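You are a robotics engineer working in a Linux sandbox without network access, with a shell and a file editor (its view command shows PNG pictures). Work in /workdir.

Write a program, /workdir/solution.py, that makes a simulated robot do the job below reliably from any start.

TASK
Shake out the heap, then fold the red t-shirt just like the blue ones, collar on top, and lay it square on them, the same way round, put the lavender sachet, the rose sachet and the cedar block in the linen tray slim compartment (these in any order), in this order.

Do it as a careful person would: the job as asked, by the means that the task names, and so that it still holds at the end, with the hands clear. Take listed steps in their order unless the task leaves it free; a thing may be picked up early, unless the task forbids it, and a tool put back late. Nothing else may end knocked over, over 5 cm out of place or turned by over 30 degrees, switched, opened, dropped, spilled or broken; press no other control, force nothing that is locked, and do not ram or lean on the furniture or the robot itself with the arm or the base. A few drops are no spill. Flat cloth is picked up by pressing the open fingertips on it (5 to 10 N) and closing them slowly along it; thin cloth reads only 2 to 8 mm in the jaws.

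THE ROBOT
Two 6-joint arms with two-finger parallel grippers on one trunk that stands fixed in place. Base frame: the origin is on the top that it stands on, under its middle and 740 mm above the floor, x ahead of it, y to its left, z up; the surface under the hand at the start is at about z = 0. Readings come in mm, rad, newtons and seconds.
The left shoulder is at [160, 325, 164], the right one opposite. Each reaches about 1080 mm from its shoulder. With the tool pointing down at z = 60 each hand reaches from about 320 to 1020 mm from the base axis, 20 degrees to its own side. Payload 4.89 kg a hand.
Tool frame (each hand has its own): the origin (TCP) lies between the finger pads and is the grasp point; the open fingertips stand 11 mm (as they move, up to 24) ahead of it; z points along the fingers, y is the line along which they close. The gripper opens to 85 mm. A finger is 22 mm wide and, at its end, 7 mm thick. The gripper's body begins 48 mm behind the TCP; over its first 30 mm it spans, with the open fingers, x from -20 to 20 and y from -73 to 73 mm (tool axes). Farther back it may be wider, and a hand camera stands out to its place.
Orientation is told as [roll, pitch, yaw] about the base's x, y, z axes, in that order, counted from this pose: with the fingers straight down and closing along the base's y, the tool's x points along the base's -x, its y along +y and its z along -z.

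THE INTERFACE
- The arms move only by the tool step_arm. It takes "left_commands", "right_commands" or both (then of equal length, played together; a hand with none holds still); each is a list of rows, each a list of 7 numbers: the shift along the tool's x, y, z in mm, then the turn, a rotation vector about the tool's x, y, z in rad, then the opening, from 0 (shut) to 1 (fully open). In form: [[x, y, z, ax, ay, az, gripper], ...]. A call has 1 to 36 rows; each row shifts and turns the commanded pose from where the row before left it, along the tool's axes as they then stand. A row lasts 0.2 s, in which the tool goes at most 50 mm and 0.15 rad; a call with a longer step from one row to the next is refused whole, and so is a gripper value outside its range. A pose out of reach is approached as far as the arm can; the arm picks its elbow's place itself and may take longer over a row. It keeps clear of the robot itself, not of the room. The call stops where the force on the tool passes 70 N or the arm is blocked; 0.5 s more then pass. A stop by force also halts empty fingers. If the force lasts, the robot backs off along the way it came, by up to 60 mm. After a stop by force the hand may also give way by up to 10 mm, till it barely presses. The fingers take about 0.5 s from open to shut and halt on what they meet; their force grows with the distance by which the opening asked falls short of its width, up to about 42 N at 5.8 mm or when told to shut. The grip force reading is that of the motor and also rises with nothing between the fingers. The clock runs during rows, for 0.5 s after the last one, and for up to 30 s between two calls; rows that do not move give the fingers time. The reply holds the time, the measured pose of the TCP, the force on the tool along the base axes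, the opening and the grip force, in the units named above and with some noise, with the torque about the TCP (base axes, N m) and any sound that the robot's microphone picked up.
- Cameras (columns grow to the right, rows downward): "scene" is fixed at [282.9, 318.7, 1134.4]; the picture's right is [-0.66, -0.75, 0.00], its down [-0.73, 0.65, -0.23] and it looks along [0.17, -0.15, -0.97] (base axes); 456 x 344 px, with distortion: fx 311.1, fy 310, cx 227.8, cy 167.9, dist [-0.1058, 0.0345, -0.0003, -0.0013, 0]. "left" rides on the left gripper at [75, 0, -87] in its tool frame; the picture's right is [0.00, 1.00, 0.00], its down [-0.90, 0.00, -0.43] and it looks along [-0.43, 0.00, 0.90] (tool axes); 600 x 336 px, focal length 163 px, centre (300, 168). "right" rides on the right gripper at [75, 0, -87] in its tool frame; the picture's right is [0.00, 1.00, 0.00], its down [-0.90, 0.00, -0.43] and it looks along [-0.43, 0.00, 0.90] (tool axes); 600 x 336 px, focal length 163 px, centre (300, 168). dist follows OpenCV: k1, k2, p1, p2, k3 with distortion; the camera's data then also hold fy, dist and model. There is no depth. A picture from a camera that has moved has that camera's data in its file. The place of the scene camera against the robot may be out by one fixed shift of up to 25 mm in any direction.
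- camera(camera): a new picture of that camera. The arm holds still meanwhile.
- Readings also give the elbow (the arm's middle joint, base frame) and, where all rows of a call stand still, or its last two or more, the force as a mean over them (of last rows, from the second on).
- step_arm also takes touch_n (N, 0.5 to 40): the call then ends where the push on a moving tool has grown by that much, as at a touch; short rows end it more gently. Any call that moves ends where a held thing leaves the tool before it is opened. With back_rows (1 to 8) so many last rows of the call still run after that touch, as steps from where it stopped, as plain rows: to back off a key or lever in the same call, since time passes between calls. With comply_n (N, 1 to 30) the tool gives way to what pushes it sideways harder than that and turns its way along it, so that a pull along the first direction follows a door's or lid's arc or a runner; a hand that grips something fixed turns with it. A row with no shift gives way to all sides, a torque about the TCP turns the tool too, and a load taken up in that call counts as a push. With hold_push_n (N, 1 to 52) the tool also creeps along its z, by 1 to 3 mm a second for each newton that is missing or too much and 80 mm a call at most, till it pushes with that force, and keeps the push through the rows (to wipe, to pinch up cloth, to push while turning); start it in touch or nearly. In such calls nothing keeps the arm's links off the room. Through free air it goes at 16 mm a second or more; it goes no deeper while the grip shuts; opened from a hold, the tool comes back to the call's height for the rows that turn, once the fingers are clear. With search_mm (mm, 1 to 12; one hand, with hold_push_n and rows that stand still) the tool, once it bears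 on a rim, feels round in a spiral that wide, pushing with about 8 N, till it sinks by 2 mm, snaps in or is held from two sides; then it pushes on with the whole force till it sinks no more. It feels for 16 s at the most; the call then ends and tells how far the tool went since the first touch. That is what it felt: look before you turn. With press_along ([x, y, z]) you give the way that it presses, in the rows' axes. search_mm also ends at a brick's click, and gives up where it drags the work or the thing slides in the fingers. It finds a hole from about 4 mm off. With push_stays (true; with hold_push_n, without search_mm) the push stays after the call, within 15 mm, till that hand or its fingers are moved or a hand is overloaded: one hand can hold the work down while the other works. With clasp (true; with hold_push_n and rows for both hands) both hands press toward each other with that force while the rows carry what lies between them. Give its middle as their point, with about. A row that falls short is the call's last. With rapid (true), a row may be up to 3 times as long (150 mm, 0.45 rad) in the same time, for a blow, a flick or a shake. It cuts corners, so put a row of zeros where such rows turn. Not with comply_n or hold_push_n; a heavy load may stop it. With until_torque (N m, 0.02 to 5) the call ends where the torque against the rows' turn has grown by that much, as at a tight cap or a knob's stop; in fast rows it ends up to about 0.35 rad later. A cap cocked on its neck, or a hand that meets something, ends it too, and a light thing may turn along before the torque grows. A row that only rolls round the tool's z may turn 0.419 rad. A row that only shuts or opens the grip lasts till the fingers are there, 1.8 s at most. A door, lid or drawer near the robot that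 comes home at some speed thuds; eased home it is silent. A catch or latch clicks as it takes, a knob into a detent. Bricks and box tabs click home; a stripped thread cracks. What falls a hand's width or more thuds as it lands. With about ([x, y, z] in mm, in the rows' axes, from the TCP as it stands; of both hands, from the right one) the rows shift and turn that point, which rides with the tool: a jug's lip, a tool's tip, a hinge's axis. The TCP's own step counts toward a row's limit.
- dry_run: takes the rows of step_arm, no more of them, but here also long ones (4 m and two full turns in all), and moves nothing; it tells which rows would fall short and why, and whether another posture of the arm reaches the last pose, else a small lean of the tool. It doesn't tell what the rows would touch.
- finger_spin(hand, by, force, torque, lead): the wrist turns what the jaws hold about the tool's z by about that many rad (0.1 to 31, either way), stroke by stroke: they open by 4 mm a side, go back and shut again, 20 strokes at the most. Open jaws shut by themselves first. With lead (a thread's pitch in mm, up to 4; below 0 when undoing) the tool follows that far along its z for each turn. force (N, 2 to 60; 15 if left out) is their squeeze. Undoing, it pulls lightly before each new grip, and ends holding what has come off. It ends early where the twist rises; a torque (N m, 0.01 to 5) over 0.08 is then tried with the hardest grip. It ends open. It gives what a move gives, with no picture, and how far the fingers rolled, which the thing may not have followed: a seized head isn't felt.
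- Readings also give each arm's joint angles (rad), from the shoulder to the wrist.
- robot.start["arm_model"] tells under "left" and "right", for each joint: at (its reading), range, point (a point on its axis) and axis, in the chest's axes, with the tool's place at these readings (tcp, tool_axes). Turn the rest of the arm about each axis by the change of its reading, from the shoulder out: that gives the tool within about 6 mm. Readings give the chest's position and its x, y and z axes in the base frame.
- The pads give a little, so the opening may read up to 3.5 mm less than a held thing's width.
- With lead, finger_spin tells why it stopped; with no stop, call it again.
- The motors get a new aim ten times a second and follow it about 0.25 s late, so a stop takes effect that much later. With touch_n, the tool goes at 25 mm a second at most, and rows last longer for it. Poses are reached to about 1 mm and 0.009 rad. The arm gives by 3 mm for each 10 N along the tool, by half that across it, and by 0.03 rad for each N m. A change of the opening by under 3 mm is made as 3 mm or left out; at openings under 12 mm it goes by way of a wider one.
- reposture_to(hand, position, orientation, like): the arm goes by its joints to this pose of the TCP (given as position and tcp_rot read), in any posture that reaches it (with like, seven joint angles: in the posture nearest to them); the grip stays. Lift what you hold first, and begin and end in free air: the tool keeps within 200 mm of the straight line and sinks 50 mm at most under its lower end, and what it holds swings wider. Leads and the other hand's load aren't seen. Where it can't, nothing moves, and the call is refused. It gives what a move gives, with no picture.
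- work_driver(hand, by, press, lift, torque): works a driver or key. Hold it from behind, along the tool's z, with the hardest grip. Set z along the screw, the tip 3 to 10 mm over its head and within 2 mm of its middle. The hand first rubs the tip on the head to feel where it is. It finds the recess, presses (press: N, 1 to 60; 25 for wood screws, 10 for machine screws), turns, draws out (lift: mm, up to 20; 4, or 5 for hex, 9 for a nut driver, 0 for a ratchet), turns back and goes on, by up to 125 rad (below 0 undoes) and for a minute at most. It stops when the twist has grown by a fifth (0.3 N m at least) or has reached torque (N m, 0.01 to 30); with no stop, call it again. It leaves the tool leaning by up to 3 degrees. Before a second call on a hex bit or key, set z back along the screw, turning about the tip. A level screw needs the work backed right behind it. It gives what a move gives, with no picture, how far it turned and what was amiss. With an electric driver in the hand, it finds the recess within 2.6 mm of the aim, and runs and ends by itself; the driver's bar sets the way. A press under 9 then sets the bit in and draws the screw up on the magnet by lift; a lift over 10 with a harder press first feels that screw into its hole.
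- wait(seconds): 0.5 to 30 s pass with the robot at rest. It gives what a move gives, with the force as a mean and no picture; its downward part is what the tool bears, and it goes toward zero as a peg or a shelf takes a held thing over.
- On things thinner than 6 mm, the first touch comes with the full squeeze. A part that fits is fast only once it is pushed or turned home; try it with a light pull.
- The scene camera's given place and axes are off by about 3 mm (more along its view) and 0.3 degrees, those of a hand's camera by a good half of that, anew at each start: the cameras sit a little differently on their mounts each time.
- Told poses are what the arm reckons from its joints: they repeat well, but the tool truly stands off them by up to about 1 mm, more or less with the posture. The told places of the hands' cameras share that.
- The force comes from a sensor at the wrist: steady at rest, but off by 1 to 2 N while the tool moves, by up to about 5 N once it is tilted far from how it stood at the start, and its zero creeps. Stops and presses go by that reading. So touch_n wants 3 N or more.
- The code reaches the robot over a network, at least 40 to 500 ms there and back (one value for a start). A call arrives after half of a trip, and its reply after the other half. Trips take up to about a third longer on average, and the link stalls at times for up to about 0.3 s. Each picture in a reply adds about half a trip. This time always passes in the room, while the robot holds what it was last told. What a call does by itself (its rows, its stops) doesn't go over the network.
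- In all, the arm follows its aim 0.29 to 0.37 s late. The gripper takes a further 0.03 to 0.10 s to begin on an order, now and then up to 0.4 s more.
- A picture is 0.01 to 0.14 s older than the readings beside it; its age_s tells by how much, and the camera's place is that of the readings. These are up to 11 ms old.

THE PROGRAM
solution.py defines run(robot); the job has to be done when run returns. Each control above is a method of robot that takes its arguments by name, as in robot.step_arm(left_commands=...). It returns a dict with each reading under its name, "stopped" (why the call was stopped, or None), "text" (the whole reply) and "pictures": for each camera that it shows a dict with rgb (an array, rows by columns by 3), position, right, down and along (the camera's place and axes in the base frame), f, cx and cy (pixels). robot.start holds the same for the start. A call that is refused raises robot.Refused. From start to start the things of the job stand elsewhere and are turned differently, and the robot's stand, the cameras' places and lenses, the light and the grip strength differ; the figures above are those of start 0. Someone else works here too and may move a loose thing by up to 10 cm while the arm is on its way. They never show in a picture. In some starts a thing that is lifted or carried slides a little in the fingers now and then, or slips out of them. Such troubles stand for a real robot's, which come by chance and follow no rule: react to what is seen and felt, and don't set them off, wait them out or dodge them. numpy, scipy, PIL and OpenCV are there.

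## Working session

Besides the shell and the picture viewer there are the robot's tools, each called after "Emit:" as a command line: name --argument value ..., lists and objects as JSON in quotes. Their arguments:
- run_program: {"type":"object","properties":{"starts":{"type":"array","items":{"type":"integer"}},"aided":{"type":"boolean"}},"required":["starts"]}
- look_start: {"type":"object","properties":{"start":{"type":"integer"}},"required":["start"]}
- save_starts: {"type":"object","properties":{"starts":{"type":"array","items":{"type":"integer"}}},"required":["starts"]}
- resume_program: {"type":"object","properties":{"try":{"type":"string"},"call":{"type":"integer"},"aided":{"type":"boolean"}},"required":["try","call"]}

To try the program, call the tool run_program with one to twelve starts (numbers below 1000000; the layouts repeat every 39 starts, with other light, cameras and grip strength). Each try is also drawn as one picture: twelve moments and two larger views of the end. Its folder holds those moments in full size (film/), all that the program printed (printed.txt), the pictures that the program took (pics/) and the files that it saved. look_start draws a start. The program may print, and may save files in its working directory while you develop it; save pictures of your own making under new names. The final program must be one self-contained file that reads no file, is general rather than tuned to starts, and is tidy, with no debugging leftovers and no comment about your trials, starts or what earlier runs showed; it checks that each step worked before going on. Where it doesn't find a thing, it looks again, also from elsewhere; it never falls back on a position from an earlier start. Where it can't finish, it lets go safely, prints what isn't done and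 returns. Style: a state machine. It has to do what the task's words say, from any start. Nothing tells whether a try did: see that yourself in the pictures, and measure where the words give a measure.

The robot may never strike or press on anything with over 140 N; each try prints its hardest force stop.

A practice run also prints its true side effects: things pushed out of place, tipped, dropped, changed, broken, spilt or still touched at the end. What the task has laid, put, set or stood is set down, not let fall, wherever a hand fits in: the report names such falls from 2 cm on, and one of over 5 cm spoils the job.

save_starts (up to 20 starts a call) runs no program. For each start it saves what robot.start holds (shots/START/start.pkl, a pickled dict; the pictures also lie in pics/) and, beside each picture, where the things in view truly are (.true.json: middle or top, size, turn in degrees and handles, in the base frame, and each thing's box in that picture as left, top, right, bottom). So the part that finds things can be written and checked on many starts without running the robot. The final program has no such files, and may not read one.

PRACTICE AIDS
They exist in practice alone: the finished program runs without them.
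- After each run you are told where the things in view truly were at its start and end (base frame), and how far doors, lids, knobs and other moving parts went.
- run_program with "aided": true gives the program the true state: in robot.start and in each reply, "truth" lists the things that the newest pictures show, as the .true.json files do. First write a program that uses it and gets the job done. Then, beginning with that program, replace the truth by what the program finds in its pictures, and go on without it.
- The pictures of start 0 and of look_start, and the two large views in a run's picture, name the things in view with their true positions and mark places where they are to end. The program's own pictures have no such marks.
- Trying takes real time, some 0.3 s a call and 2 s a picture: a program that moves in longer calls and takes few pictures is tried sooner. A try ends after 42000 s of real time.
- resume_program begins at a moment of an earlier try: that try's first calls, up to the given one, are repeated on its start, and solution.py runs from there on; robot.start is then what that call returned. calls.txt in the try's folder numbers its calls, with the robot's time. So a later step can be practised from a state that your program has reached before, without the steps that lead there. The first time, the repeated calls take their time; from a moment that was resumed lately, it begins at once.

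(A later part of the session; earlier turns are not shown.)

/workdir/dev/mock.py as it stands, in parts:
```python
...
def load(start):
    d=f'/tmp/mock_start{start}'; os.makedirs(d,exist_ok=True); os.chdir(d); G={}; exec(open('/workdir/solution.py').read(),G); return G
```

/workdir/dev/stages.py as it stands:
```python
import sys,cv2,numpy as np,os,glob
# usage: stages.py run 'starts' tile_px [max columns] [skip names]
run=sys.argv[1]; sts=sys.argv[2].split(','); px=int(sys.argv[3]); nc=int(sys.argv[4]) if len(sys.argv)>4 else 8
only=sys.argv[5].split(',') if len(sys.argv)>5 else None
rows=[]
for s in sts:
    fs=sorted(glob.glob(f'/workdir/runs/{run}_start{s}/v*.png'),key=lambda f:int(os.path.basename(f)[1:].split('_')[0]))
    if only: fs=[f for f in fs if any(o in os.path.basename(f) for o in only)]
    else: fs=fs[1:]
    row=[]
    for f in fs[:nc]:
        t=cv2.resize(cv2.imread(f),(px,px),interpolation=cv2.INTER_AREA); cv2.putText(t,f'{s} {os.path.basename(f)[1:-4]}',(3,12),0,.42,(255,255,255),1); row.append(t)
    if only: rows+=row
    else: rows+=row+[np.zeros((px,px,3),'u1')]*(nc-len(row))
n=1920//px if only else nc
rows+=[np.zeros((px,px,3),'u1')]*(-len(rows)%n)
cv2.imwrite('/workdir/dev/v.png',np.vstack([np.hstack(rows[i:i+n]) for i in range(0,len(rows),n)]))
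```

Emit:
resume_program --try "011_start83" --call 11 --aided true

```text
start 83: the program ran to its end; ended at 31 s after 4 calls; force stops 0; side effects: boat tee is still touched; picture: runs/013_start83/film.png
truly, at the start (base frame, mm): red t-shirt middle [409.0, 103.0, 32.0], its own corners (two of the hem, then the upper outer ends) [[488.0, 106.0, 1.0], [416.0, 99.0, 1.0], [361.0, 202.0, 1.0], [463.0, 25.0, 1.0]], the middle of its top edge [325.0, 126.0, 5.0], 20% lying open; lavender sachet middle [821.0, 373.0, 10.0], turned 3.0 degrees; linen tray slim compartment top [692.0, 394.0, 6.0], turned 90.0 degrees; rose sachet middle [837.0, 286.0, 10.0], turned 145.0 degrees; cedar block middle [839.0, 506.0, 10.0], turned 69.0 degrees; folded blue t-shirt middle [514.0, 388.0, 37.0], turned 92.0 degrees; folded blue t-shirt middle [515.0, 396.0, 16.0], turned 89.0 degrees; linen tray middle [553.0, 393.0, 11.0], turned 90.0 degrees
truly, at the end (base frame, mm): red t-shirt middle [411.0, 102.0, 33.0], its own corners (two of the hem, then the upper outer ends) [[489.0, 106.0, 1.0], [416.0, 100.0, 1.0], [365.0, 193.0, 38.0], [462.0, 24.0, 37.0]], the middle of its top edge [324.0, 125.0, 5.0], 21% lying open; lavender sachet middle [821.0, 373.0, 10.0], turned 3.0 degrees; linen tray slim compartment top [692.0, 394.0, 6.0], turned 90.0 degrees; rose sachet middle [837.0, 286.0, 10.0], turned 145.0 degrees; cedar block middle [839.0, 506.0, 10.0], turned 69.0 degrees; folded blue t-shirt middle [514.0, 388.0, 37.0], turned 92.0 degrees; folded blue t-shirt middle [515.0, 396.0, 16.0], turned 89.0 degrees; linen tray middle [553.0, 393.0, 11.0], turned 90.0 degrees
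start 19.9 [(4.3, 20.8, np.float64(2.8), 7.6), (7.1, 4.2, np.float64(5.3), 6.9)] 402
shut again 20.9 [(4.3, 21.0, np.float64(2.8), 7.7), (7.1, 3.8, np.float64(5.3), 7.2)] 459
0.03, shut 23.2 [(4.3, 20.9, np.float64(2.8), 7.6), (5.3, 16.1, np.float64(6.5), 2.1)] 603
0.15, shut 29.6 [(4.3, 20.9, np.float64(2.8), 7.5), (5.9, 6.8, np.float64(6.5), 2.4)] 814
lift 30.6 [(4.0, 20.9, np.float64(40.5), -1.0), (5.9, 6.3, np.float64(42.8), -0.1)] 863
```

```bash
cd /workdir; for f in runs/01[12]_start*/log.txt; do echo "${f:5:12}: $(grep -h 'stray' $f | awk '{printf "%s:%s ",$2,$3}')"; grep -h "folded_packet\|overhang" $f | head -3 | sed 's/ o\[.*sides/ /' | cut -c1-150; done 2>/dev/null | head -100
```

```text
011_start78/: 
   folded_packet True ang 182.0 [[-82,84],[-93,93],[-94,93],[-92,92],[-89,89]] len 226
   folded_packet True ang 14.7 [[-81,85],[-90,90],[-94,92],[-86,88],[-88,92]] len 243
   overhang [0,24,5,7] size 243 189 pile 216 182 turn -2.1
011_start79/: 
   folded_packet True ang 173.2 [[-90,53],[-89,94],[-97,100],[-93,88],[-94,90]] len 231
   folded_packet True ang -6.5 [[-51,78],[-60,83],[-110,99],[-92,98],[-82,97]] len 245
   overhang [9,13,13,13] size 245 199 pile 218 182 turn -5.9
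011_start80/: 
   folded_packet True ang 181.3 [[-84,78],[-91,95],[-104,96],[-94,94],[-91,92]] len 222
   folded_packet True ang 3.0 [[-73,80],[-81,88],[-97,104],[-96,96],[-94,99]] len 237
   overhang [-9,23,6,24] size 237 198 pile 218 188 turn -6.3
011_start81/: 
   folded_packet True ang 178.7 [[-86,66],[-89,89],[-94,102],[-95,92],[-94,88]] len 225
   folded_packet True ang 352.5 [[-61,77],[-75,86],[-101,89],[-81,87],[-87,87]] len 238
   overhang [-9,21,4,10] size 238 186 pile 219 180 turn -3.6
011_start82/: 
   folded_packet True ang -2.0 [[-84,88],[-95,93],[-93,95],[-95,95],[-92,86]] len 210
   folded_packet True ang 349.2 [[-87,93],[-96,96],[-95,97],[-95,94],[-91,91]] len 216
   overhang [-4,2,6,8] size 216 194 pile 216 185 turn -2.6
011_start83/: 
011_start84/: 
   folded_packet True ang 176.5 [[-90,64],[-90,90],[-93,96],[-93,90],[-93,90]] len 234
   folded_packet True ang 351.7 [[-62,82],[-71,86],[-103,97],[-87,88],[-79,94]] len 250
   overhang [3,23,6,8] size 250 197 pile 218 185 turn -5.8
011_start85/: 
011_start86/: 
   folded_packet True ang 179.8 [[-83,89],[-91,91],[-89,91],[-93,91],[-93,91]] len 220
   folded_packet True ang 346.8 [[-84,87],[-90,91],[-93,92],[-86,87],[-96,88]] len 219
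   overhang [-15,15,9,1] size 219 186 pile 219 182 turn 4.4
011_start87/: 
   folded_packet True ang -2.5 [[-82,86],[-91,89],[-92,92],[-94,93],[-90,90]] len 211
   folded_packet True ang 0.6 [[-82,76],[-97,99],[-96,94],[-91,91],[-94,90]] len 214
   overhang [-4,0,2,12] size 214 196 pile 216 183 turn -1.0
011_start88/: 
   folded_packet True ang 177.5 [[-81,83],[-88,88],[-89,89],[-91,92],[-85,93]] len 229
   folded_packet True ang 2.3 [[-89,81],[-90,86],[-90,94],[-94,94],[-98,91]] len 237
   overhang [3,21,8,2] size 237 190 pile 214 183 turn 2.1
011_start89/: 
   folded_packet True ang 179.8 [[-81,79],[-87,87],[-89,89],[-92,90],[-92,94]] len 224
   folded_packet True ang 351.6 [[-70,78],[-78,90],[-96,90],[-85,91],[-90,98]] len 232
   overhang [-3,19,8,0] size 232 187 pile 218 184 turn -2.4
012_start100: 
012_start101: 
012_start90/: -1:3 1:3 -1:6 
   folded_packet ang 175.9 [[-78,81],[-92,95],[-93,91],[-91,92],[-89,92]] len 215
012_start91/: -1:4 1:2 -1:2 
   folded_packet ang 179.0 [[-86,86],[-96,96],[-97,97],[-94,94],[-93,93]] len 213
   folded_packet ang 359.8 [[-77,87],[-97,99],[-100,96],[-89,91],[-94,90]] len 229
   overhang [1,-5,5,3] size 229 198 pile 219 185 turn 1.0
012_start92/: -1:6 1:2 -1:7 
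   folded_packet ang 179.1 [[-94,77],[-93,91],[-92,94],[-91,89],[-91,85]] len 212
   folded_packet ang 342.7 [[-82,90],[-93,99],[-98,94],[-92,96],[-95,95]] len 223
   overhang [-8,2,6,4] size 223 196 pile 218 186 turn -1.5
012_start93/: -1:-1 1:1 -1:2 
   folded_packet ang 174.7 [[-88,81],[-89,89],[-87,88],[-87,88],[-86,87]] len 222
   folded_packet ang 18.7 [[-78,80],[-103,105],[-100,100],[-90,87],[-93,83]] len 221
   overhang [-12,2,7,13] size 221 208 pile 219 183 turn -0.9
012_start94/: -1:3 1:2 -1:3 
   folded_packet ang 178.4 [[-85,83],[-92,92],[-92,92],[-93,91],[-92,90]] len 218
   folded_packet ang 348.7 [[-87,89],[-93,95],[-95,93],[-86,86],[-91,87]] len 226
   overhang [-6,2,3,1] size 226 191 pile 218 185 turn -1.2
012_start95/: -1:-1 1:1 -1:4 
   folded_packet ang 176.1 [[-75,79],[-89,90],[-93,92],[-91,92],[-88,92]] len 214
   folded_packet ang 354.3 [[-66,88],[-96,96],[-96,96],[-93,91],[-97,93]] len 222
   overhang [-2,-6,7,-5] size 222 192 pile 217 183 turn 0.2
012_start96/: -1:87 -1:10 1:10 -1:9 
   folded_packet ang 182.2 [[-94,66],[-95,93],[-98,99],[-100,102],[-99,105]] len 220
   folded_packet ang 337.5 [[-77,92],[-90,99],[-105,100],[-97,104],[-106,105]] len 240
   overhang [-1,3,20,8] size 240 205 pile 220 186 turn -5.3
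012_start97/: -1:7 1:56 1:10 -1:3 
   folded_packet ang 176.6 [[-86,86],[-98,98],[-99,100],[-97,98],[-97,93]] len 222
   folded_packet ang 12.5 [[-85,82],[-103,91],[-103,109],[-101,98],[-105,92]] len 229
   overhang [-3,-1,17,9] size 229 209 pile 216 185 turn 6.0
012_start98/: 
012_start99/: 
```

```bash
cd /workdir; grep -h "!!" runs/01[012]_start*/log.txt | sort | uniq -c | sort -rn; grep -l "slipped\|not where\|has been moved" runs/01[012]_start*/log.txt
```

```text
     31 !! setback the lavender sachet is not in sight
     17 !! setback the pinch did not catch the cloth
     13 !! setback the hands did not get above the shirt
      8 !! setback a finger came down on something
      6 !! setback the hem does not lie open
      5 !! setback the shirt does not lie flat
      5 !! setback the lavender sachet is not where it was
      3 !! setback the shirt slipped out of the fingers
      3 !! setback the cedar block is not where it was
      3 !! setback forced slip
      2 !! setback the shirt lies face up
      2 !! setback the red shirt has come unfolded
      1 !! setback the rose sachet is not where it was
      1 !! setback the fingers missed the rose sachet
runs/010_start51/log.txt
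runs/010_start60/log.txt
runs/011_start79/log.txt
runs/011_start82/log.txt
runs/011_start83/log.txt
runs/012_start101/log.txt
runs/012_start91/log.txt
```

```bash
cd /workdir; grep -c "not in sight" runs/01[012]_start*/log.txt | grep -v ":0"; grep -B8 -A6 "not where" runs/012_start91/log.txt | cut -c1-200; grep -B7 "fingers missed" runs/01*/log.txt | cut -c1-220
```

```text
runs/010_start42/log.txt:10
runs/010_start49/log.txt:11
runs/010_start51/log.txt:10
       lav[596,158,16]y88t0 ros[603,298,16]y88t0 ced[788,241,10]y135t0
== stow
  t204.9 R3963 n5  l[597,228,240] F[0,-1,0] w84.8 g0.1  
       lav[596,158,16]y88t0 ros[603,298,16]y88t0 ced[788,241,10]y135t0
   pic 34 left lav[596,158,16]y88t0 ros[603,298,16]y88t0 ced[788,241,10]y135t0
  t207.5 R3972 n6  l[787,242,68] F[0,0,0] w84.8 g0.1  
       lav[596,158,16]y88t0 ros[603,298,16]y88t0 ced[787,302,10]y135t0
   pic 35 left lav[596,158,16]y88t0 ros[603,298,16]y88t0 ced[786,315,10]y134t0
!! setback the cedar block is not where it was
  t209.6 R3981 n1  l[787,242,69] F[0,0,0] w84.8 g0.1 r[498,-250,290] F[0,0,0] w85.1 g0.0  
       lav[596,158,16]y88t0 ros[603,298,16]y88t0 ced[785,329,10]y133t0
  t210.7 R3984 n2  l[787,242,130] F[0,-1,0] w84.8 g0.1 r[498,-250,290] F[0,0,0] w85.1 g0.0  
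       lav[596,158,16]y88t0 ros[603,298,16]y88t0 ced[785,329,10]y133t0
== stow
  t212.7 R3989 n6  l[598,227,241] F[0,0,0] w84.8 g0.2  
runs/010_start42/log.txt-   pic 9 left lav[730,452,10]y128t0 ros[720,593,10]y-55t0 ced[759,713,10]y-169t0
runs/010_start42/log.txt-  t39.6 R147 n1  l[719,590,34] F[0,-1,0] w71.9 g0.0  
runs/010_start42/log.txt-       lav[730,452,10]y128t0 ros[692,682,10]y-62t0 ced[759,713,10]y-169t0
runs/010_start42/log.txt-  t41.6 R153 n1 touch_n l[720,591,4] F[0,-2,0] w71.9 g0.0  
runs/010_start42/log.txt-       lav[730,452,10]y128t0 ros[692,682,10]y-62t0 ced[759,713,10]y-169t0
runs/010_start42/log.txt-  t43.3 R159 n1  l[720,591,0] F[2,-1,4] w45.2 g0.1  
runs/010_start42/log.txt-       lav[730,452,10]y128t0 ros[692,682,10]y-62t0 ced[759,713,10]y-169t0
runs/010_start42/log.txt:!! setback the fingers missed the rose sachet
```

```bash
cd /workdir; python3 dev/stages.py 012 91,92,93,94,95 380 2 stack,square_up
```

```text
(no output)
```

View /workdir/dev/v.png

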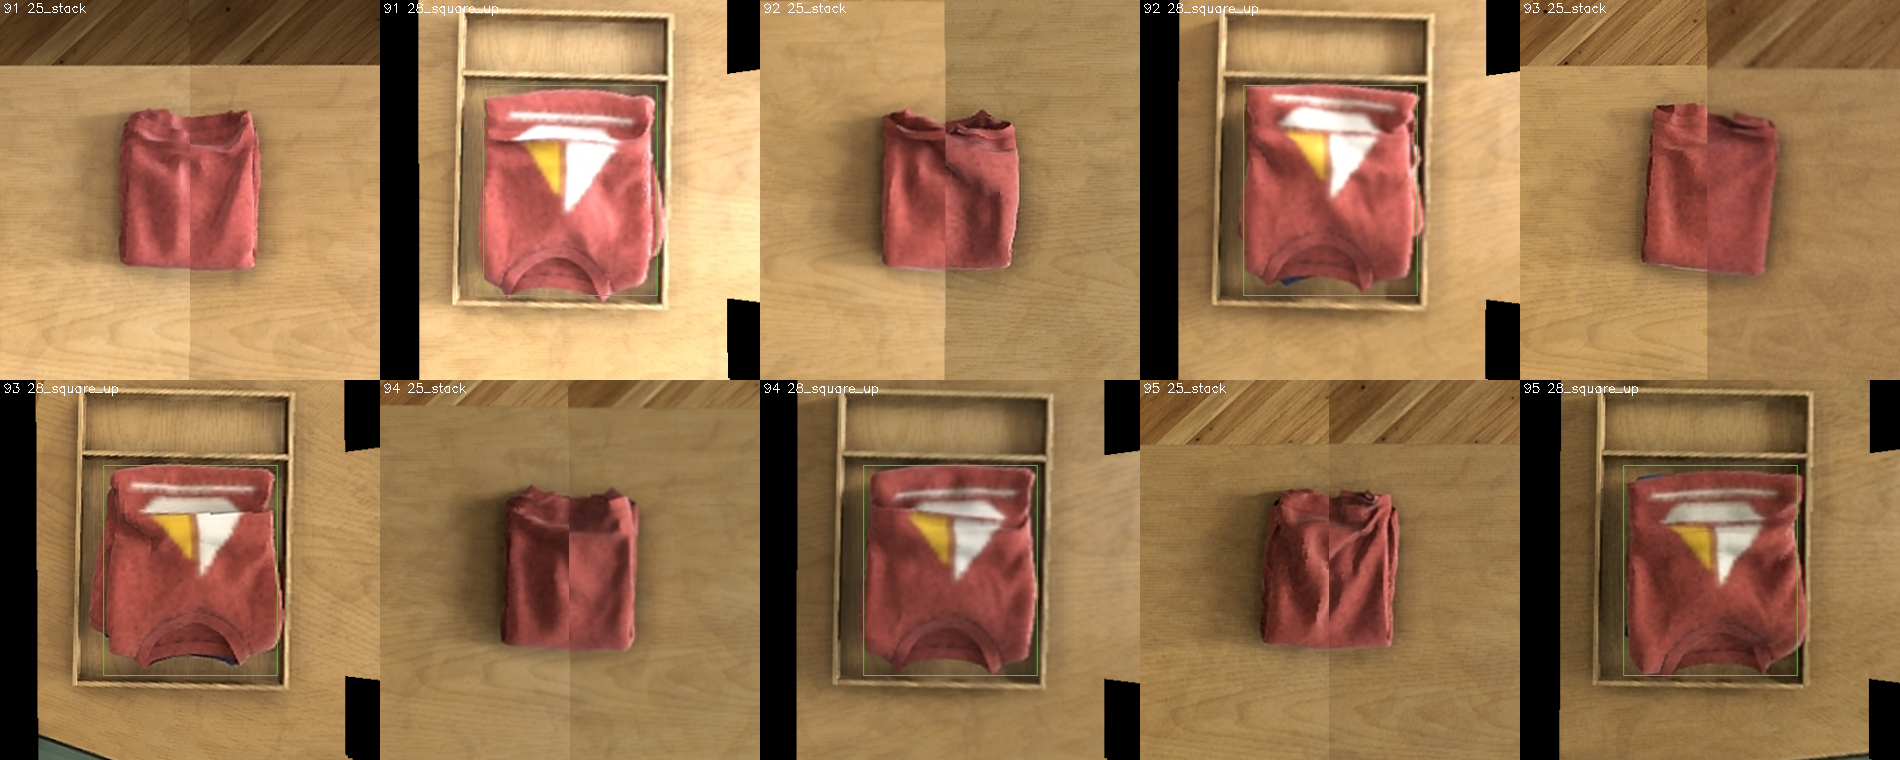

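```bash
cd /workdir; for s in 91 92 93 94 95; do awk '/== square_up/{c++} c==1 && /oc\[/{print; exit}' runs/012_start$s/log.txt; done; ls runs/012_start94/film runs/012_start94/pics | head -40; python3 - <<'E'
import pickle,cv2,numpy as np
d=pickle.load(open('runs/012_start94/p28_square_up_left.pkl','rb'))
for t in d['truth']:
    if 'shirt' in t['name']: print(t)
ims=[]
for s in (91,93,94,95):
    import glob
    f=sorted(glob.glob(f'runs/012_start{s}/p*_stow_left.pkl'))
    if not f: f=sorted(glob.glob(f'runs/012_start{s}/p29*.pkl'))
    p=pickle.load(open(f[1 if len(f)>1 else 0],'rb'))['pic']['rgb']
    ims.append(cv2.resize(p[...,::-1],None,fx=1.5,fy=1.5,interpolation=cv2.INTER_CUBIC))
cv2.imwrite('dev/v1.png',np.vstack([np.hstack(ims[:2]),np.hstack(ims[2:])]))
E
```

```text
       oc[[340,165,52],[345,279,52],[436,292,57],[405,228,54]] n[313,249,49] 0.28 z89.0
       oc[[458,379,53],[498,512,52],[568,468,61],[559,407,64]] n[463,469,49] 0.28 z87.0
       oc[[326,150,52],[283,285,56],[383,258,60],[409,195,56]] n[294,197,49] 0.27 z89.0
       oc[[402,254,51],[424,356,52],[460,347,63],[476,248,58]] n[382,315,49] 0.27 z85.0
       oc[[296,201,53],[291,304,52],[358,298,64],[383,220,54]] n[271,249,50] 0.27 z88.0
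runs/012_start94/film:
00_0s.png
01_28s.png
02_46s.png
03_67s.png
04_83s.png
05_106s.png
06_122s.png
07_153s.png
08_173s.png
09_208s.png
10_233s.png
11_265s.png

runs/012_start94/pics:
000_left.json
000_left.png
000_right.json
000_right.png
000_scene.json
000_scene.png
002_left.json
002_left.png
003_right.json
003_right.png
006_left.json
006_left.png
007_right.json
007_right.png
010_left.json
010_left.png
011_right.json
011_right.png
024_left.json
024_left.png
025_right.json
025_right.png
027_left.json
027_left.png
028_right.json
{'name': 'red t-shirt', 'centre': [496.0, 294.0, 62.0], 'corners': [[370.0, 226.0, 52.0], [570.0, 194.0, 68.0], [590.0, 362.0, 67.0], [407.0, 402.0, 53.0]], 'top_z': 85.0, 'own_corners': [[402.0, 254.0, 51.0], [424.0, 356.0, 52.0], [460.0, 347.0, 63.0], [476.0, 248.0, 58.0]], 'lies_open': 0.27, 'neck': [382.0, 315.0, 49.0]}
{'name': 'folded blue t-shirt', 'centre': [479.0, 296.0, 37.0], 'size': [189.0, 229.0, 21.0], 'yaw': 80.0, 'tilt': 0, 'foot_top_z': [27.0, 48.0]}
{'name': 'folded blue t-shirt', 'centre': [482.0, 308.0, 16.0], 'size': [189.0, 229.0, 21.0], 'yaw': 77.0, 'tilt': 0, 'foot_top_z': [4.0, 28.0]}
```

View /workdir/runs/012_start94/film.png

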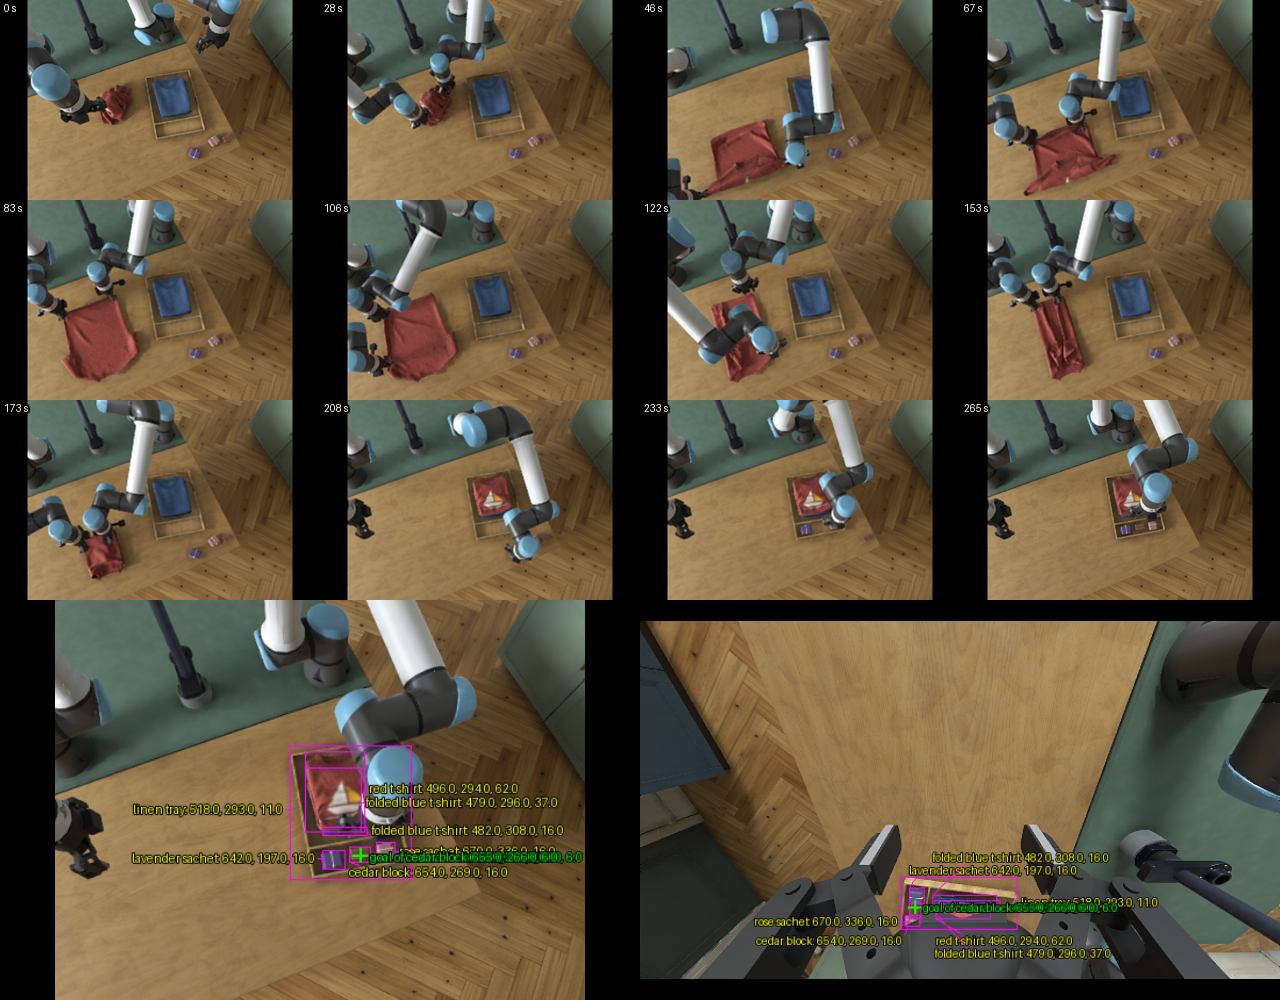

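```bash
cd /workdir; for f in runs/01[12]_start*/log.txt; do echo "${f:5:12} $(awk '/^==/{s=$2; first=1; next} /oc\[/{if(first && (s=="fold_right"||s=="fold_left"||s=="fold_hem"||s=="stack"||s=="square_up")){printf "%s:%s ", substr(s,1,6), $NF}; first=0}' $f)"; done; for s in 78 79 80 81 82 84 86 87 88 89; do head -1 runs/011_start$s/log.txt; done; python3 dev/stages.py 011 78,80,81,82,84,86,87,88,89,79 380 1 square_up; grep -n "let_go" dev/src_r3/*.py
```

```text
011_start78/ fold_r:z31.0 fold_l:z31.0 fold_h:z39.0 stack:z43.0 square:z87.0 square:z82.0 
011_start79/ fold_r:z33.0 fold_l:z30.0 fold_h:z32.0 stack:z46.0 square:z84.0 
011_start80/ fold_r:z35.0 fold_l:z34.0 fold_h:z32.0 stack:z43.0 square:z90.0 square:z84.0 
011_start81/ fold_r:z35.0 fold_l:z39.0 fold_h:z38.0 stack:z44.0 square:z87.0 square:z88.0 
011_start82/ fold_r:z27.0 fold_l:z29.0 fold_h:z29.0 fold_h:z31.0 stack:z58.0 square:z84.0 
011_start83/ 
011_start84/ fold_r:z28.0 fold_l:z38.0 fold_h:z38.0 stack:z46.0 square:z84.0 square:z84.0 
011_start85/ 
011_start86/ fold_r:z32.0 fold_l:z33.0 fold_h:z33.0 stack:z38.0 square:z83.0 
011_start87/ fold_r:z35.0 fold_l:z37.0 fold_h:z36.0 stack:z49.0 square:z84.0 
011_start88/ fold_r:z31.0 fold_l:z39.0 fold_h:z40.0 stack:z42.0 square:z85.0 square:z87.0 
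011_start89/ fold_r:z33.0 fold_l:z31.0 fold_h:z35.0 stack:z43.0 square:z91.0 square:z83.0 
012_start100 fold_r:z40.0 fold_r:z33.0 fold_r:z30.0 fold_r:z32.0 
012_start101 fold_r:z41.0 fold_r:z31.0 
012_start90/ fold_r:z31.0 fold_l:z32.0 fold_h:z35.0 stack:z50.0 
012_start91/ fold_r:z39.0 fold_l:z36.0 fold_h:z36.0 stack:z40.0 square:z89.0 
012_start92/ fold_r:z34.0 fold_l:z36.0 fold_h:z39.0 stack:z51.0 square:z87.0 
012_start93/ fold_r:z32.0 fold_l:z37.0 fold_h:z42.0 stack:z39.0 square:z89.0 square:z84.0 square:z83.0 
012_start94/ fold_r:z31.0 fold_l:z38.0 fold_h:z45.0 stack:z45.0 square:z85.0 
012_start95/ fold_r:z32.0 fold_l:z33.0 fold_h:z34.0 stack:z44.0 square:z88.0 
012_start96/ fold_r:z28.0 fold_l:z31.0 fold_l:z34.0 fold_h:z35.0 stack:z49.0 square:z91.0 square:z80.0 
012_start97/ fold_r:z39.0 fold_l:z39.0 fold_h:z40.0 fold_h:z40.0 stack:z44.0 square:z90.0 square:z83.0 
012_start98/ fold_r:z46.0 fold_r:z26.0 fold_r:z31.0 
012_start99/ 
{'heap': 'A', 'half': 'hem', 'st': 30, 'hs': 40, 'hc': 24}
{'heap': 'A', 'half': 'hem', 'st': 0, 'hs': 0, 'hc': 24}
{'heap': 'B', 'half': 'hem', 'st': 30, 'hs': 0, 'hc': 30}
{'heap': 'C', 'half': 'hem', 'st': 0, 'hs': 40, 'hc': 30}
{'heap': 'A', 'half': 'collar', 'st': 30, 'hs': 40, 'hc': 24}
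{'heap': 'C', 'half': 'hem', 'st': 30, 'hs': 40, 'hc': 18}
{'heap': 'B', 'half': 'hem', 'st': 45, 'hs': 40, 'hc': 24}
{'heap': 'D', 'half': 'collar', 'st': 30, 'hs': 0, 'hc': 24}
{'heap': 'D', 'half': 'hem', 'st': 0, 'hs': 40, 'hc': 24}
{'heap': 'A', 'half': 'hem', 'st': 45, 'hs': 0, 'hc': 18}
dev/src_r3/a_base.py:304:    def let_go(self, hands=HANDS, stroke=(0.0, 0.0)):
dev/src_r3/d_job.py:148:        self.arms.let_go(stroke=(STROKE * np.sign(course[-1][0] - course[0][0]), 0))
dev/src_r3/d_job.py:161:        self.arms.let_go(stroke=-np.sign(starts[RIGHT][1]) * STROKE * axis.across)
dev/src_r3/d_job.py:196:        self.arms.let_go(stroke=PILE_STROKE * frame.along)
dev/src_r3/x_stow.py:8:    self.arms.let_go(); self.picture_of_pile(20)
```

View /workdir/dev/v.png

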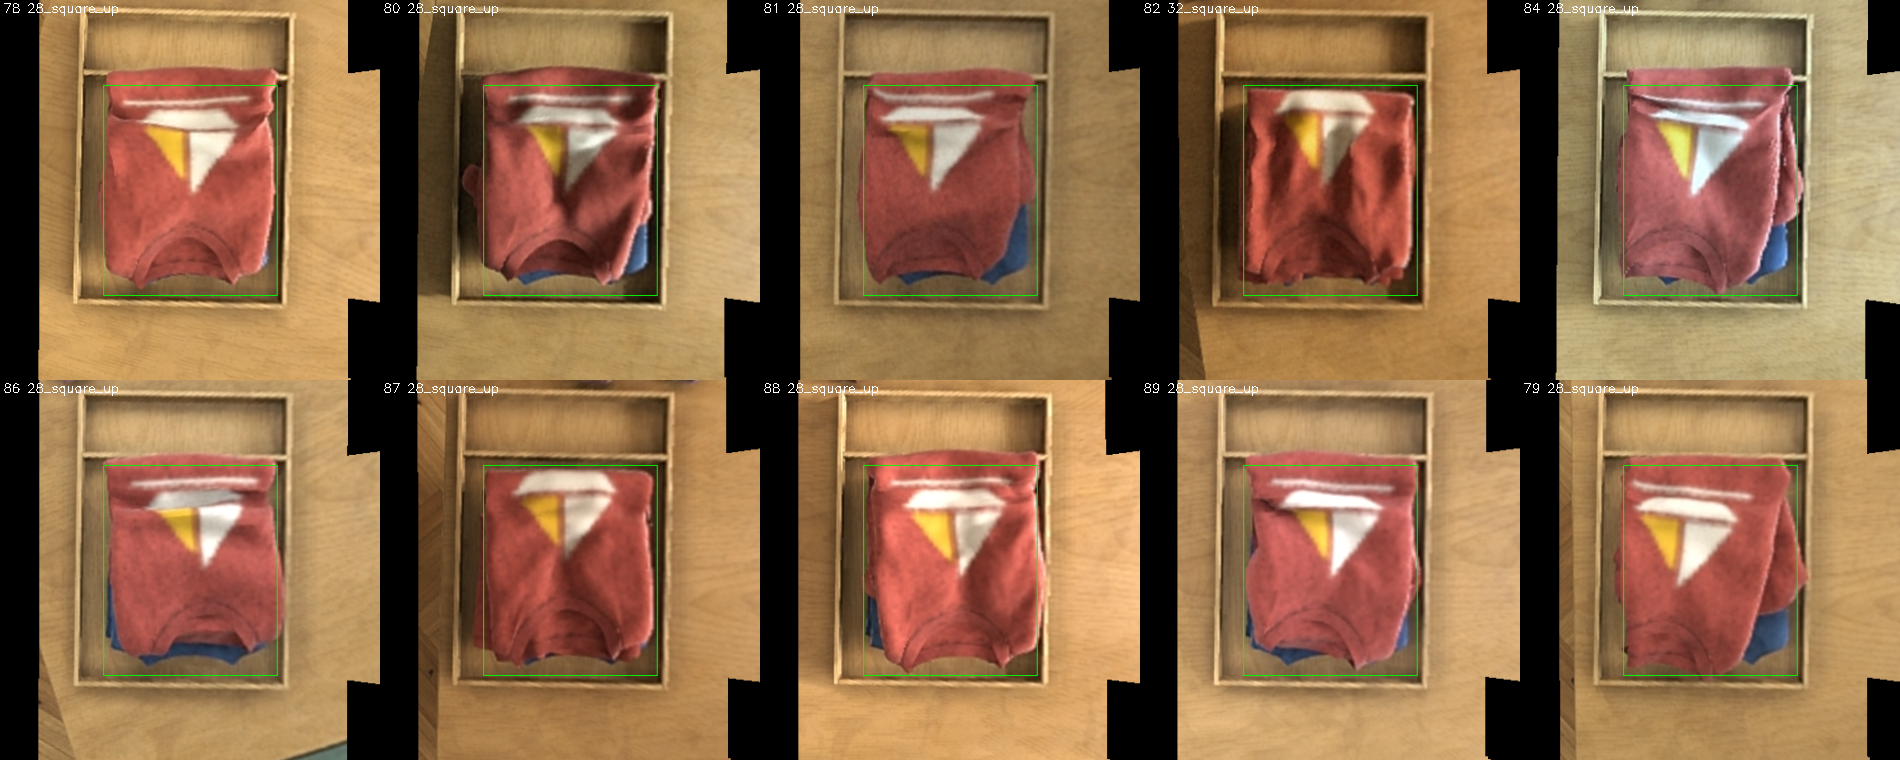

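```bash
cd /workdir; sed -n 178,200p dev/src_r3/d_job.py; grep -n "PINCH\b.*=\|PILE_STROKE" dev/src_r3/a_base.py; sed -n 300,315p dev/src_r3/a_base.py; grep -n "st'\]\|hc'\]" dev/src/x_r3.py; awk '/== stack/{p=1} /== stow/{p=0} p' runs/012_start94/log.txt | cut -c1-200;  awk '/== stack/{p=1} /== square/{p=0} p' runs/011_start88/log.txt | cut -c1-200
```

```text
                  {hand: frame.world(outline.ends(v)[end] + inward, v) for hand, v in offsets.items()},
                  {hand: nearest_turn(frame.angle, 0) - side * np.pi / 2 for hand, side in SIDE.items()},
                  pinch, surface)

    def lay_on_pile(self, packet, surface):
        """Lift the packet, heading from collar to fold, by the fold and lay it on face up."""
        self.take_end(packet, 1, 130, PACKET_PINCH, surface + 12)
        hanging = packet.length - PACKET_PINCH.inset
        rise = PILE_HEIGHT + hanging + 32 - self.arms.tip(LEFT)[2]
        self.carry(self.arms.displaced(HANDS, np.append(-0.7 * hanging * packet.frame.along, rise), 0))
        frame = self.pile.frame.moved(packet.length / 2 - PACKET_PINCH.inset + LAY_OFFSET)
        course = ((-hanging, hanging + 32), (-hanging, hanging + 30), (-hanging, hanging + 2),
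                  (-15, 33), (0, 13))
        poses = [{hand: upright(hand, frame.world(u, side * 65), PILE_HEIGHT + height,
                                frame.angle - side * np.pi / 2, 0) for hand, side in SIDE.items()}
                 for u, height in course]
        self.carry(poses[0])
        self.carry(*poses[1:], step=30)
        self.arms.let_go(stroke=PILE_STROKE * frame.along)
        self.shirt_place = self.pile.frame.origin

    # The steps with the shirt.

41:HEAP_PINCH = Pinch(34.0, 33.0, 7.0)
42:EDGE_PINCH = Pinch(34.0, 13.0, 7.0)
43:PACKET_PINCH = Pinch(48.0, 19.0, 9.0)
        tips = {hand: self.tip(hand) + by for hand in hands}
        return {hand: upright(hand, tip[:2], tip[2], self.yaw(hand), opening)
                for hand, tip in tips.items()}

    def let_go(self, hands=HANDS, stroke=(0.0, 0.0)):
        """Open low over the cloth, stroke the pinched pleat flat and rise."""
        return self.move(*[self.displaced(hands, np.append(np.multiply(stroke, share), rise), 38.0)
                           for share, rise in ((0, 3), (0, 5), (0.5, 5), (1, 6), (1, 80))])
17:STROKE, HEM_STRETCH, HEM_CORNER = VAR['st'], VAR['hs'], VAR['hc']
== stack
  t163.4 R3078 n11  l[476,260,291] F[0,0,0] w85.1 g0.0 r[501,-251,291] F[0,0,0] w85.1 g0.0  
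       oc[[744,-185,5],[741,-114,10],[656,-100,10],[614,-201,15]] n[742,-148,2] 0.27 z45.0
   pic 23 left 
  t166.7 R3090 n8  l[620,-35,240] F[0,0,-1] w85.1 g0.2 r[621,-255,239] F[0,0,0] w85.1 g0.1  
       oc[[744,-185,5],[741,-114,10],[656,-100,10],[614,-201,15]] n[742,-148,2] 0.27 z45.0
   pic 24 left 
   pic 25 right 
   folded_packet ang 178.4 o[641,-145] tips[[108,37],[106,-46]] sides[[-85,83],[-92,92],[-92,92],[-93,91],[-92,90]] len 218
  t170.0 R3102 n4  l[557,-78,112] F[0,0,-1] w48.5 g0.0 r[553,-209,112] F[0,0,0] w48.5 g0.0  
       oc[[744,-185,5],[741,-114,10],[656,-100,10],[614,-201,15]] n[742,-148,2] 0.27 z45.0
   pic 26 left 
   differs 0.02 seen 1.00
   pic 27 right 
   differs 0.01 seen 1.00
  t172.8 R3132 n3  l[558,-78,21] F[0,0,-1] w48.5 g0.1 r[554,-207,21] F[0,0,0] w48.5 g0.1  
       oc[[744,-185,5],[741,-114,10],[656,-100,9],[614,-200,15]] n[742,-148,2] 0.27 z46.0
  t176.8 R3377 n7 hold_push_n l[559,-79,8] F[0,0,10] w7.6 g36.6 r[555,-207,7] F[0,1,10] w8.9 g24.9  
       oc[[729,-188,6],[722,-110,9],[645,-98,12],[604,-200,12]] n[730,-149,2] 0.24 z39.0
  t179.3 R3501 n7  l[697,-83,274] F[0,-1,-1] w7.3 g35.5 r[694,-210,273] F[0,0,-1] w7.6 g20.8  
       oc[[712,-202,99],[714,-102,104],[698,-99,174],[702,-203,203]] n[694,-146,81] 0.08 z300.0
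  t183.2 R3650 n13  l[375,380,279] F[0,-1,0] w7.3 g35.1 r[353,254,277] F[0,0,-1] w7.6 g20.8  
       oc[[379,260,104],[395,361,110],[378,364,179],[364,260,206]] n[371,319,85] 0.09 z305.0
  t186.6 R3816 n12  l[572,346,63] F[-2,-1,2] w7.3 g35.8 r[548,218,62] F[0,1,2] w7.6 g20.5  
       oc[[403,254,51],[425,355,53],[463,347,64],[477,247,58]] n[383,314,49] 0.25 z90.0
  t189.0 R3929 n6  l[572,346,143] F[0,0,0] w38.3 g0.1 r[549,218,141] F[0,0,-1] w37.6 g0.0  
       oc[[402,254,51],[424,356,52],[460,347,63],[476,248,58]] n[382,315,49] 0.27 z85.0
== square_up
  t192.2 R3944 n11  l[478,257,309] F[0,0,-1] w85.1 g0.1 r[500,-251,289] F[0,0,0] w85.1 g0.0  
       oc[[402,254,51],[424,356,52],[460,347,63],[476,248,58]] n[382,315,49] 0.27 z85.0
   pic 28 left 
   folded_packet ang 348.7 o[486,295] tips[[112,35],[113,-46]] sides[[-87,89],[-93,95],[-95,93],[-86,86],[-91,87]] len 226
   overhang [-6,2,3,1] size 226 191 pile 218 185 turn -1.2
== stack
  t143.0 R3394 n11  l[402,188,289] F[0,-1,0] w84.7 g0.0 r[500,-252,290] F[0,0,0] w85.1 g0.1  
       oc[[718,-231,7],[727,-155,11],[642,-140,16],[633,-257,11]] n[746,-190,2] 0.27 z42.0
   pic 23 left 
  t145.7 R3405 n8  l[620,-83,238] F[-1,0,0] w84.7 g0.1 r[620,-303,240] F[0,0,0] w85.1 g0.1  
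       oc[[718,-231,7],[727,-155,11],[642,-140,16],[633,-257,11]] n[746,-190,2] 0.27 z42.0
   pic 24 left 
   pic 25 right 
   folded_packet True ang 177.5 o[638,-192] tips[[109,45],[113,-39]] sides[[-81,83],[-88,88],[-89,89],[-91,92],[-85,93]] len 229
  t147.9 R3414 n4  l[551,-123,113] F[0,-1,1] w48.0 g0.1 r[546,-254,112] F[0,0,0] w48.0 g0.1  
       oc[[718,-231,7],[727,-155,11],[642,-140,16],[633,-257,11]] n[746,-190,2] 0.27 z42.0
   pic 26 left 
   differs 0.03 seen 1.00
   pic 27 right 
   differs 0.01 seen 1.00
  t149.7 R3445 n3  l[550,-124,21] F[0,-1,0] w48.0 g0.0 r[547,-253,22] F[0,0,1] w47.5 g0.0  
       oc[[718,-231,7],[727,-155,11],[642,-140,16],[633,-257,11]] n[746,-190,2] 0.27 z41.0
  t153.9 R3737 n7 hold_push_n l[551,-125,7] F[2,-3,9] w8.4 g20.8 r[549,-254,8] F[1,2,9] w7.3 g30.5  
       oc[[703,-233,14],[713,-154,13],[631,-140,15],[622,-257,9]] n[736,-190,2] 0.25 z41.0
  t156.3 R3854 n8  l[700,-132,284] F[0,-1,0] w7.9 g19.2 r[695,-260,286] F[0,0,0] w7.3 g30.2  
       oc[[709,-258,129],[712,-142,117],[709,-148,185],[700,-268,200]] n[689,-200,81] 0.08 z310.0
  t160.9 R4087 n14  l[284,294,288] F[1,-2,0] w7.9 g18.5 r[287,165,289] F[0,0,0] w7.3 g29.7  
       oc[[307,168,133],[304,291,122],[300,284,188],[293,158,204]] n[284,228,86] 0.08 z313.0
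  t164.1 R4290 n12  l[493,293,62] F[-1,-2,2] w7.9 g19.2 r[493,165,63] F[-1,1,4] w7.3 g30.1  
       oc[[375,168,67],[358,296,56],[407,280,65],[417,156,63]] n[303,226,49] 0.26 z85.0
  t167.1 R4406 n6  l[493,294,142] F[0,-1,0] w38.1 g0.0 r[493,165,141] F[0,0,0] w38.1 g0.2  
       oc[[372,170,66],[356,296,55],[406,279,65],[415,157,65]] n[302,227,50] 0.29 z85.0
```

```bash
cd /workdir; cat dev/t5.py; python3 dev/stages.py 012 100,101,98 270 7 spread,turn_face; grep -h "open_hem\|^==\|flat_shirt" runs/012_start101/log.txt | cut -c1-170
```

```text
import sys,glob,pickle,numpy as np,os,re
G={};exec(''.join(open('/workdir/dev/src/'+f).read() for f in('a_base.py','b_see.py','c_shirt.py')),G);globals().update(G)
def looks(d):
    for v in sorted(glob.glob(d+'/v*.png'),key=lambda f:int(os.path.basename(f)[1:].split('_')[0])):
        n,k=re.match(r'v(\d+)_(.*)\.png',os.path.basename(v)).groups();n=int(n)
        if k=='square_up':continue
        ps=[pickle.load(open(glob.glob(f'{d}/p{i:02d}_*')[0],'rb'))['pic'] for i in(n-1,n)]
        c=np.mean([p['position'][:2] for p in ps],0);view=PlanView(ps,Frame(c),(450,450),6);ct=view.red_shirt()
        yield n,k,Shirt(view.points(ct),view.print_area(ct))
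if __name__=='__main__':
  for d in sorted(glob.glob(f'/workdir/runs/{sys.argv[1]}_*')):
    out=[]
    for n,k,s in looks(d):
        h=open_hem(s);f=flat_shirt(s);hf=half_folded(s);st=folded_strip(s);t=f'{k[:7]}:'
        if h:t+='H%.0f'%np.degrees(h.frame.angle)
        if f:t+='F'
        if hf:t+='R%.1f/c%.0f/x%.0f'%(np.degrees(hf.frame.angle),np.median(hf.reach(-1,BODY)),stray_part(hf,-1)[1])
        if st:t+='S%.1f/x%.0f,%.0f'%(np.degrees(st.frame.angle),stray_part(st,1)[1],stray_part(st,-1)[1])
        if k=='shake_out':
            e=farthest_pair(s.points);t+='o%.0f'%np.abs(Frame(e[0],bearing(e[1]-e[0])).local(s.points)[1]).max()
        if k=='fold_right' and f:t+=str([np.round(f.frame.local(side_grip(f,sd,.4).origin)).astype(int).tolist() for sd in(-1,1)]).replace(' ','')
        out.append(t)
    print(d[-2:],*out)
== survey
== shake_out
== spread
== turn_face_down
   open_hem ang -2.0 o[507,-122] tips[[273,32],[274,-58]] sides[[-155,151],[-164,152],[-165,154]] len 278
== spread
   open_hem None
== shake_out
== spread
   open_hem None
== shake_out
== spread
   open_hem None
== shake_out
== spread
   open_hem ang -22.8 o[381,-123] tips[[419,54],[338,-19]] sides[[-144,151],[-142,154],[-140,156]] len 425
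== fold_right
   flat_shirt ang 4.5 o[350,-142] tips[[425,48],[418,-48]] sides[[-158,155],[-156,155],[-156,155],[-158,143],[-196,161],[-166,171],[-122,152]] len 449
== turn_face_down
   open_hem ang -0.4 o[344,-143] tips[[424,83],[423,-19]] sides[[-156,158],[-152,162],[-147,165]] len 433
== spread
   open_hem ang -5.5 o[305,-45] tips[[318,57],[333,-82]] sides[[-147,158],[-166,160],[-172,160]] len 361
== fold_right
   flat_shirt None
== shake_out
== shake_out
```

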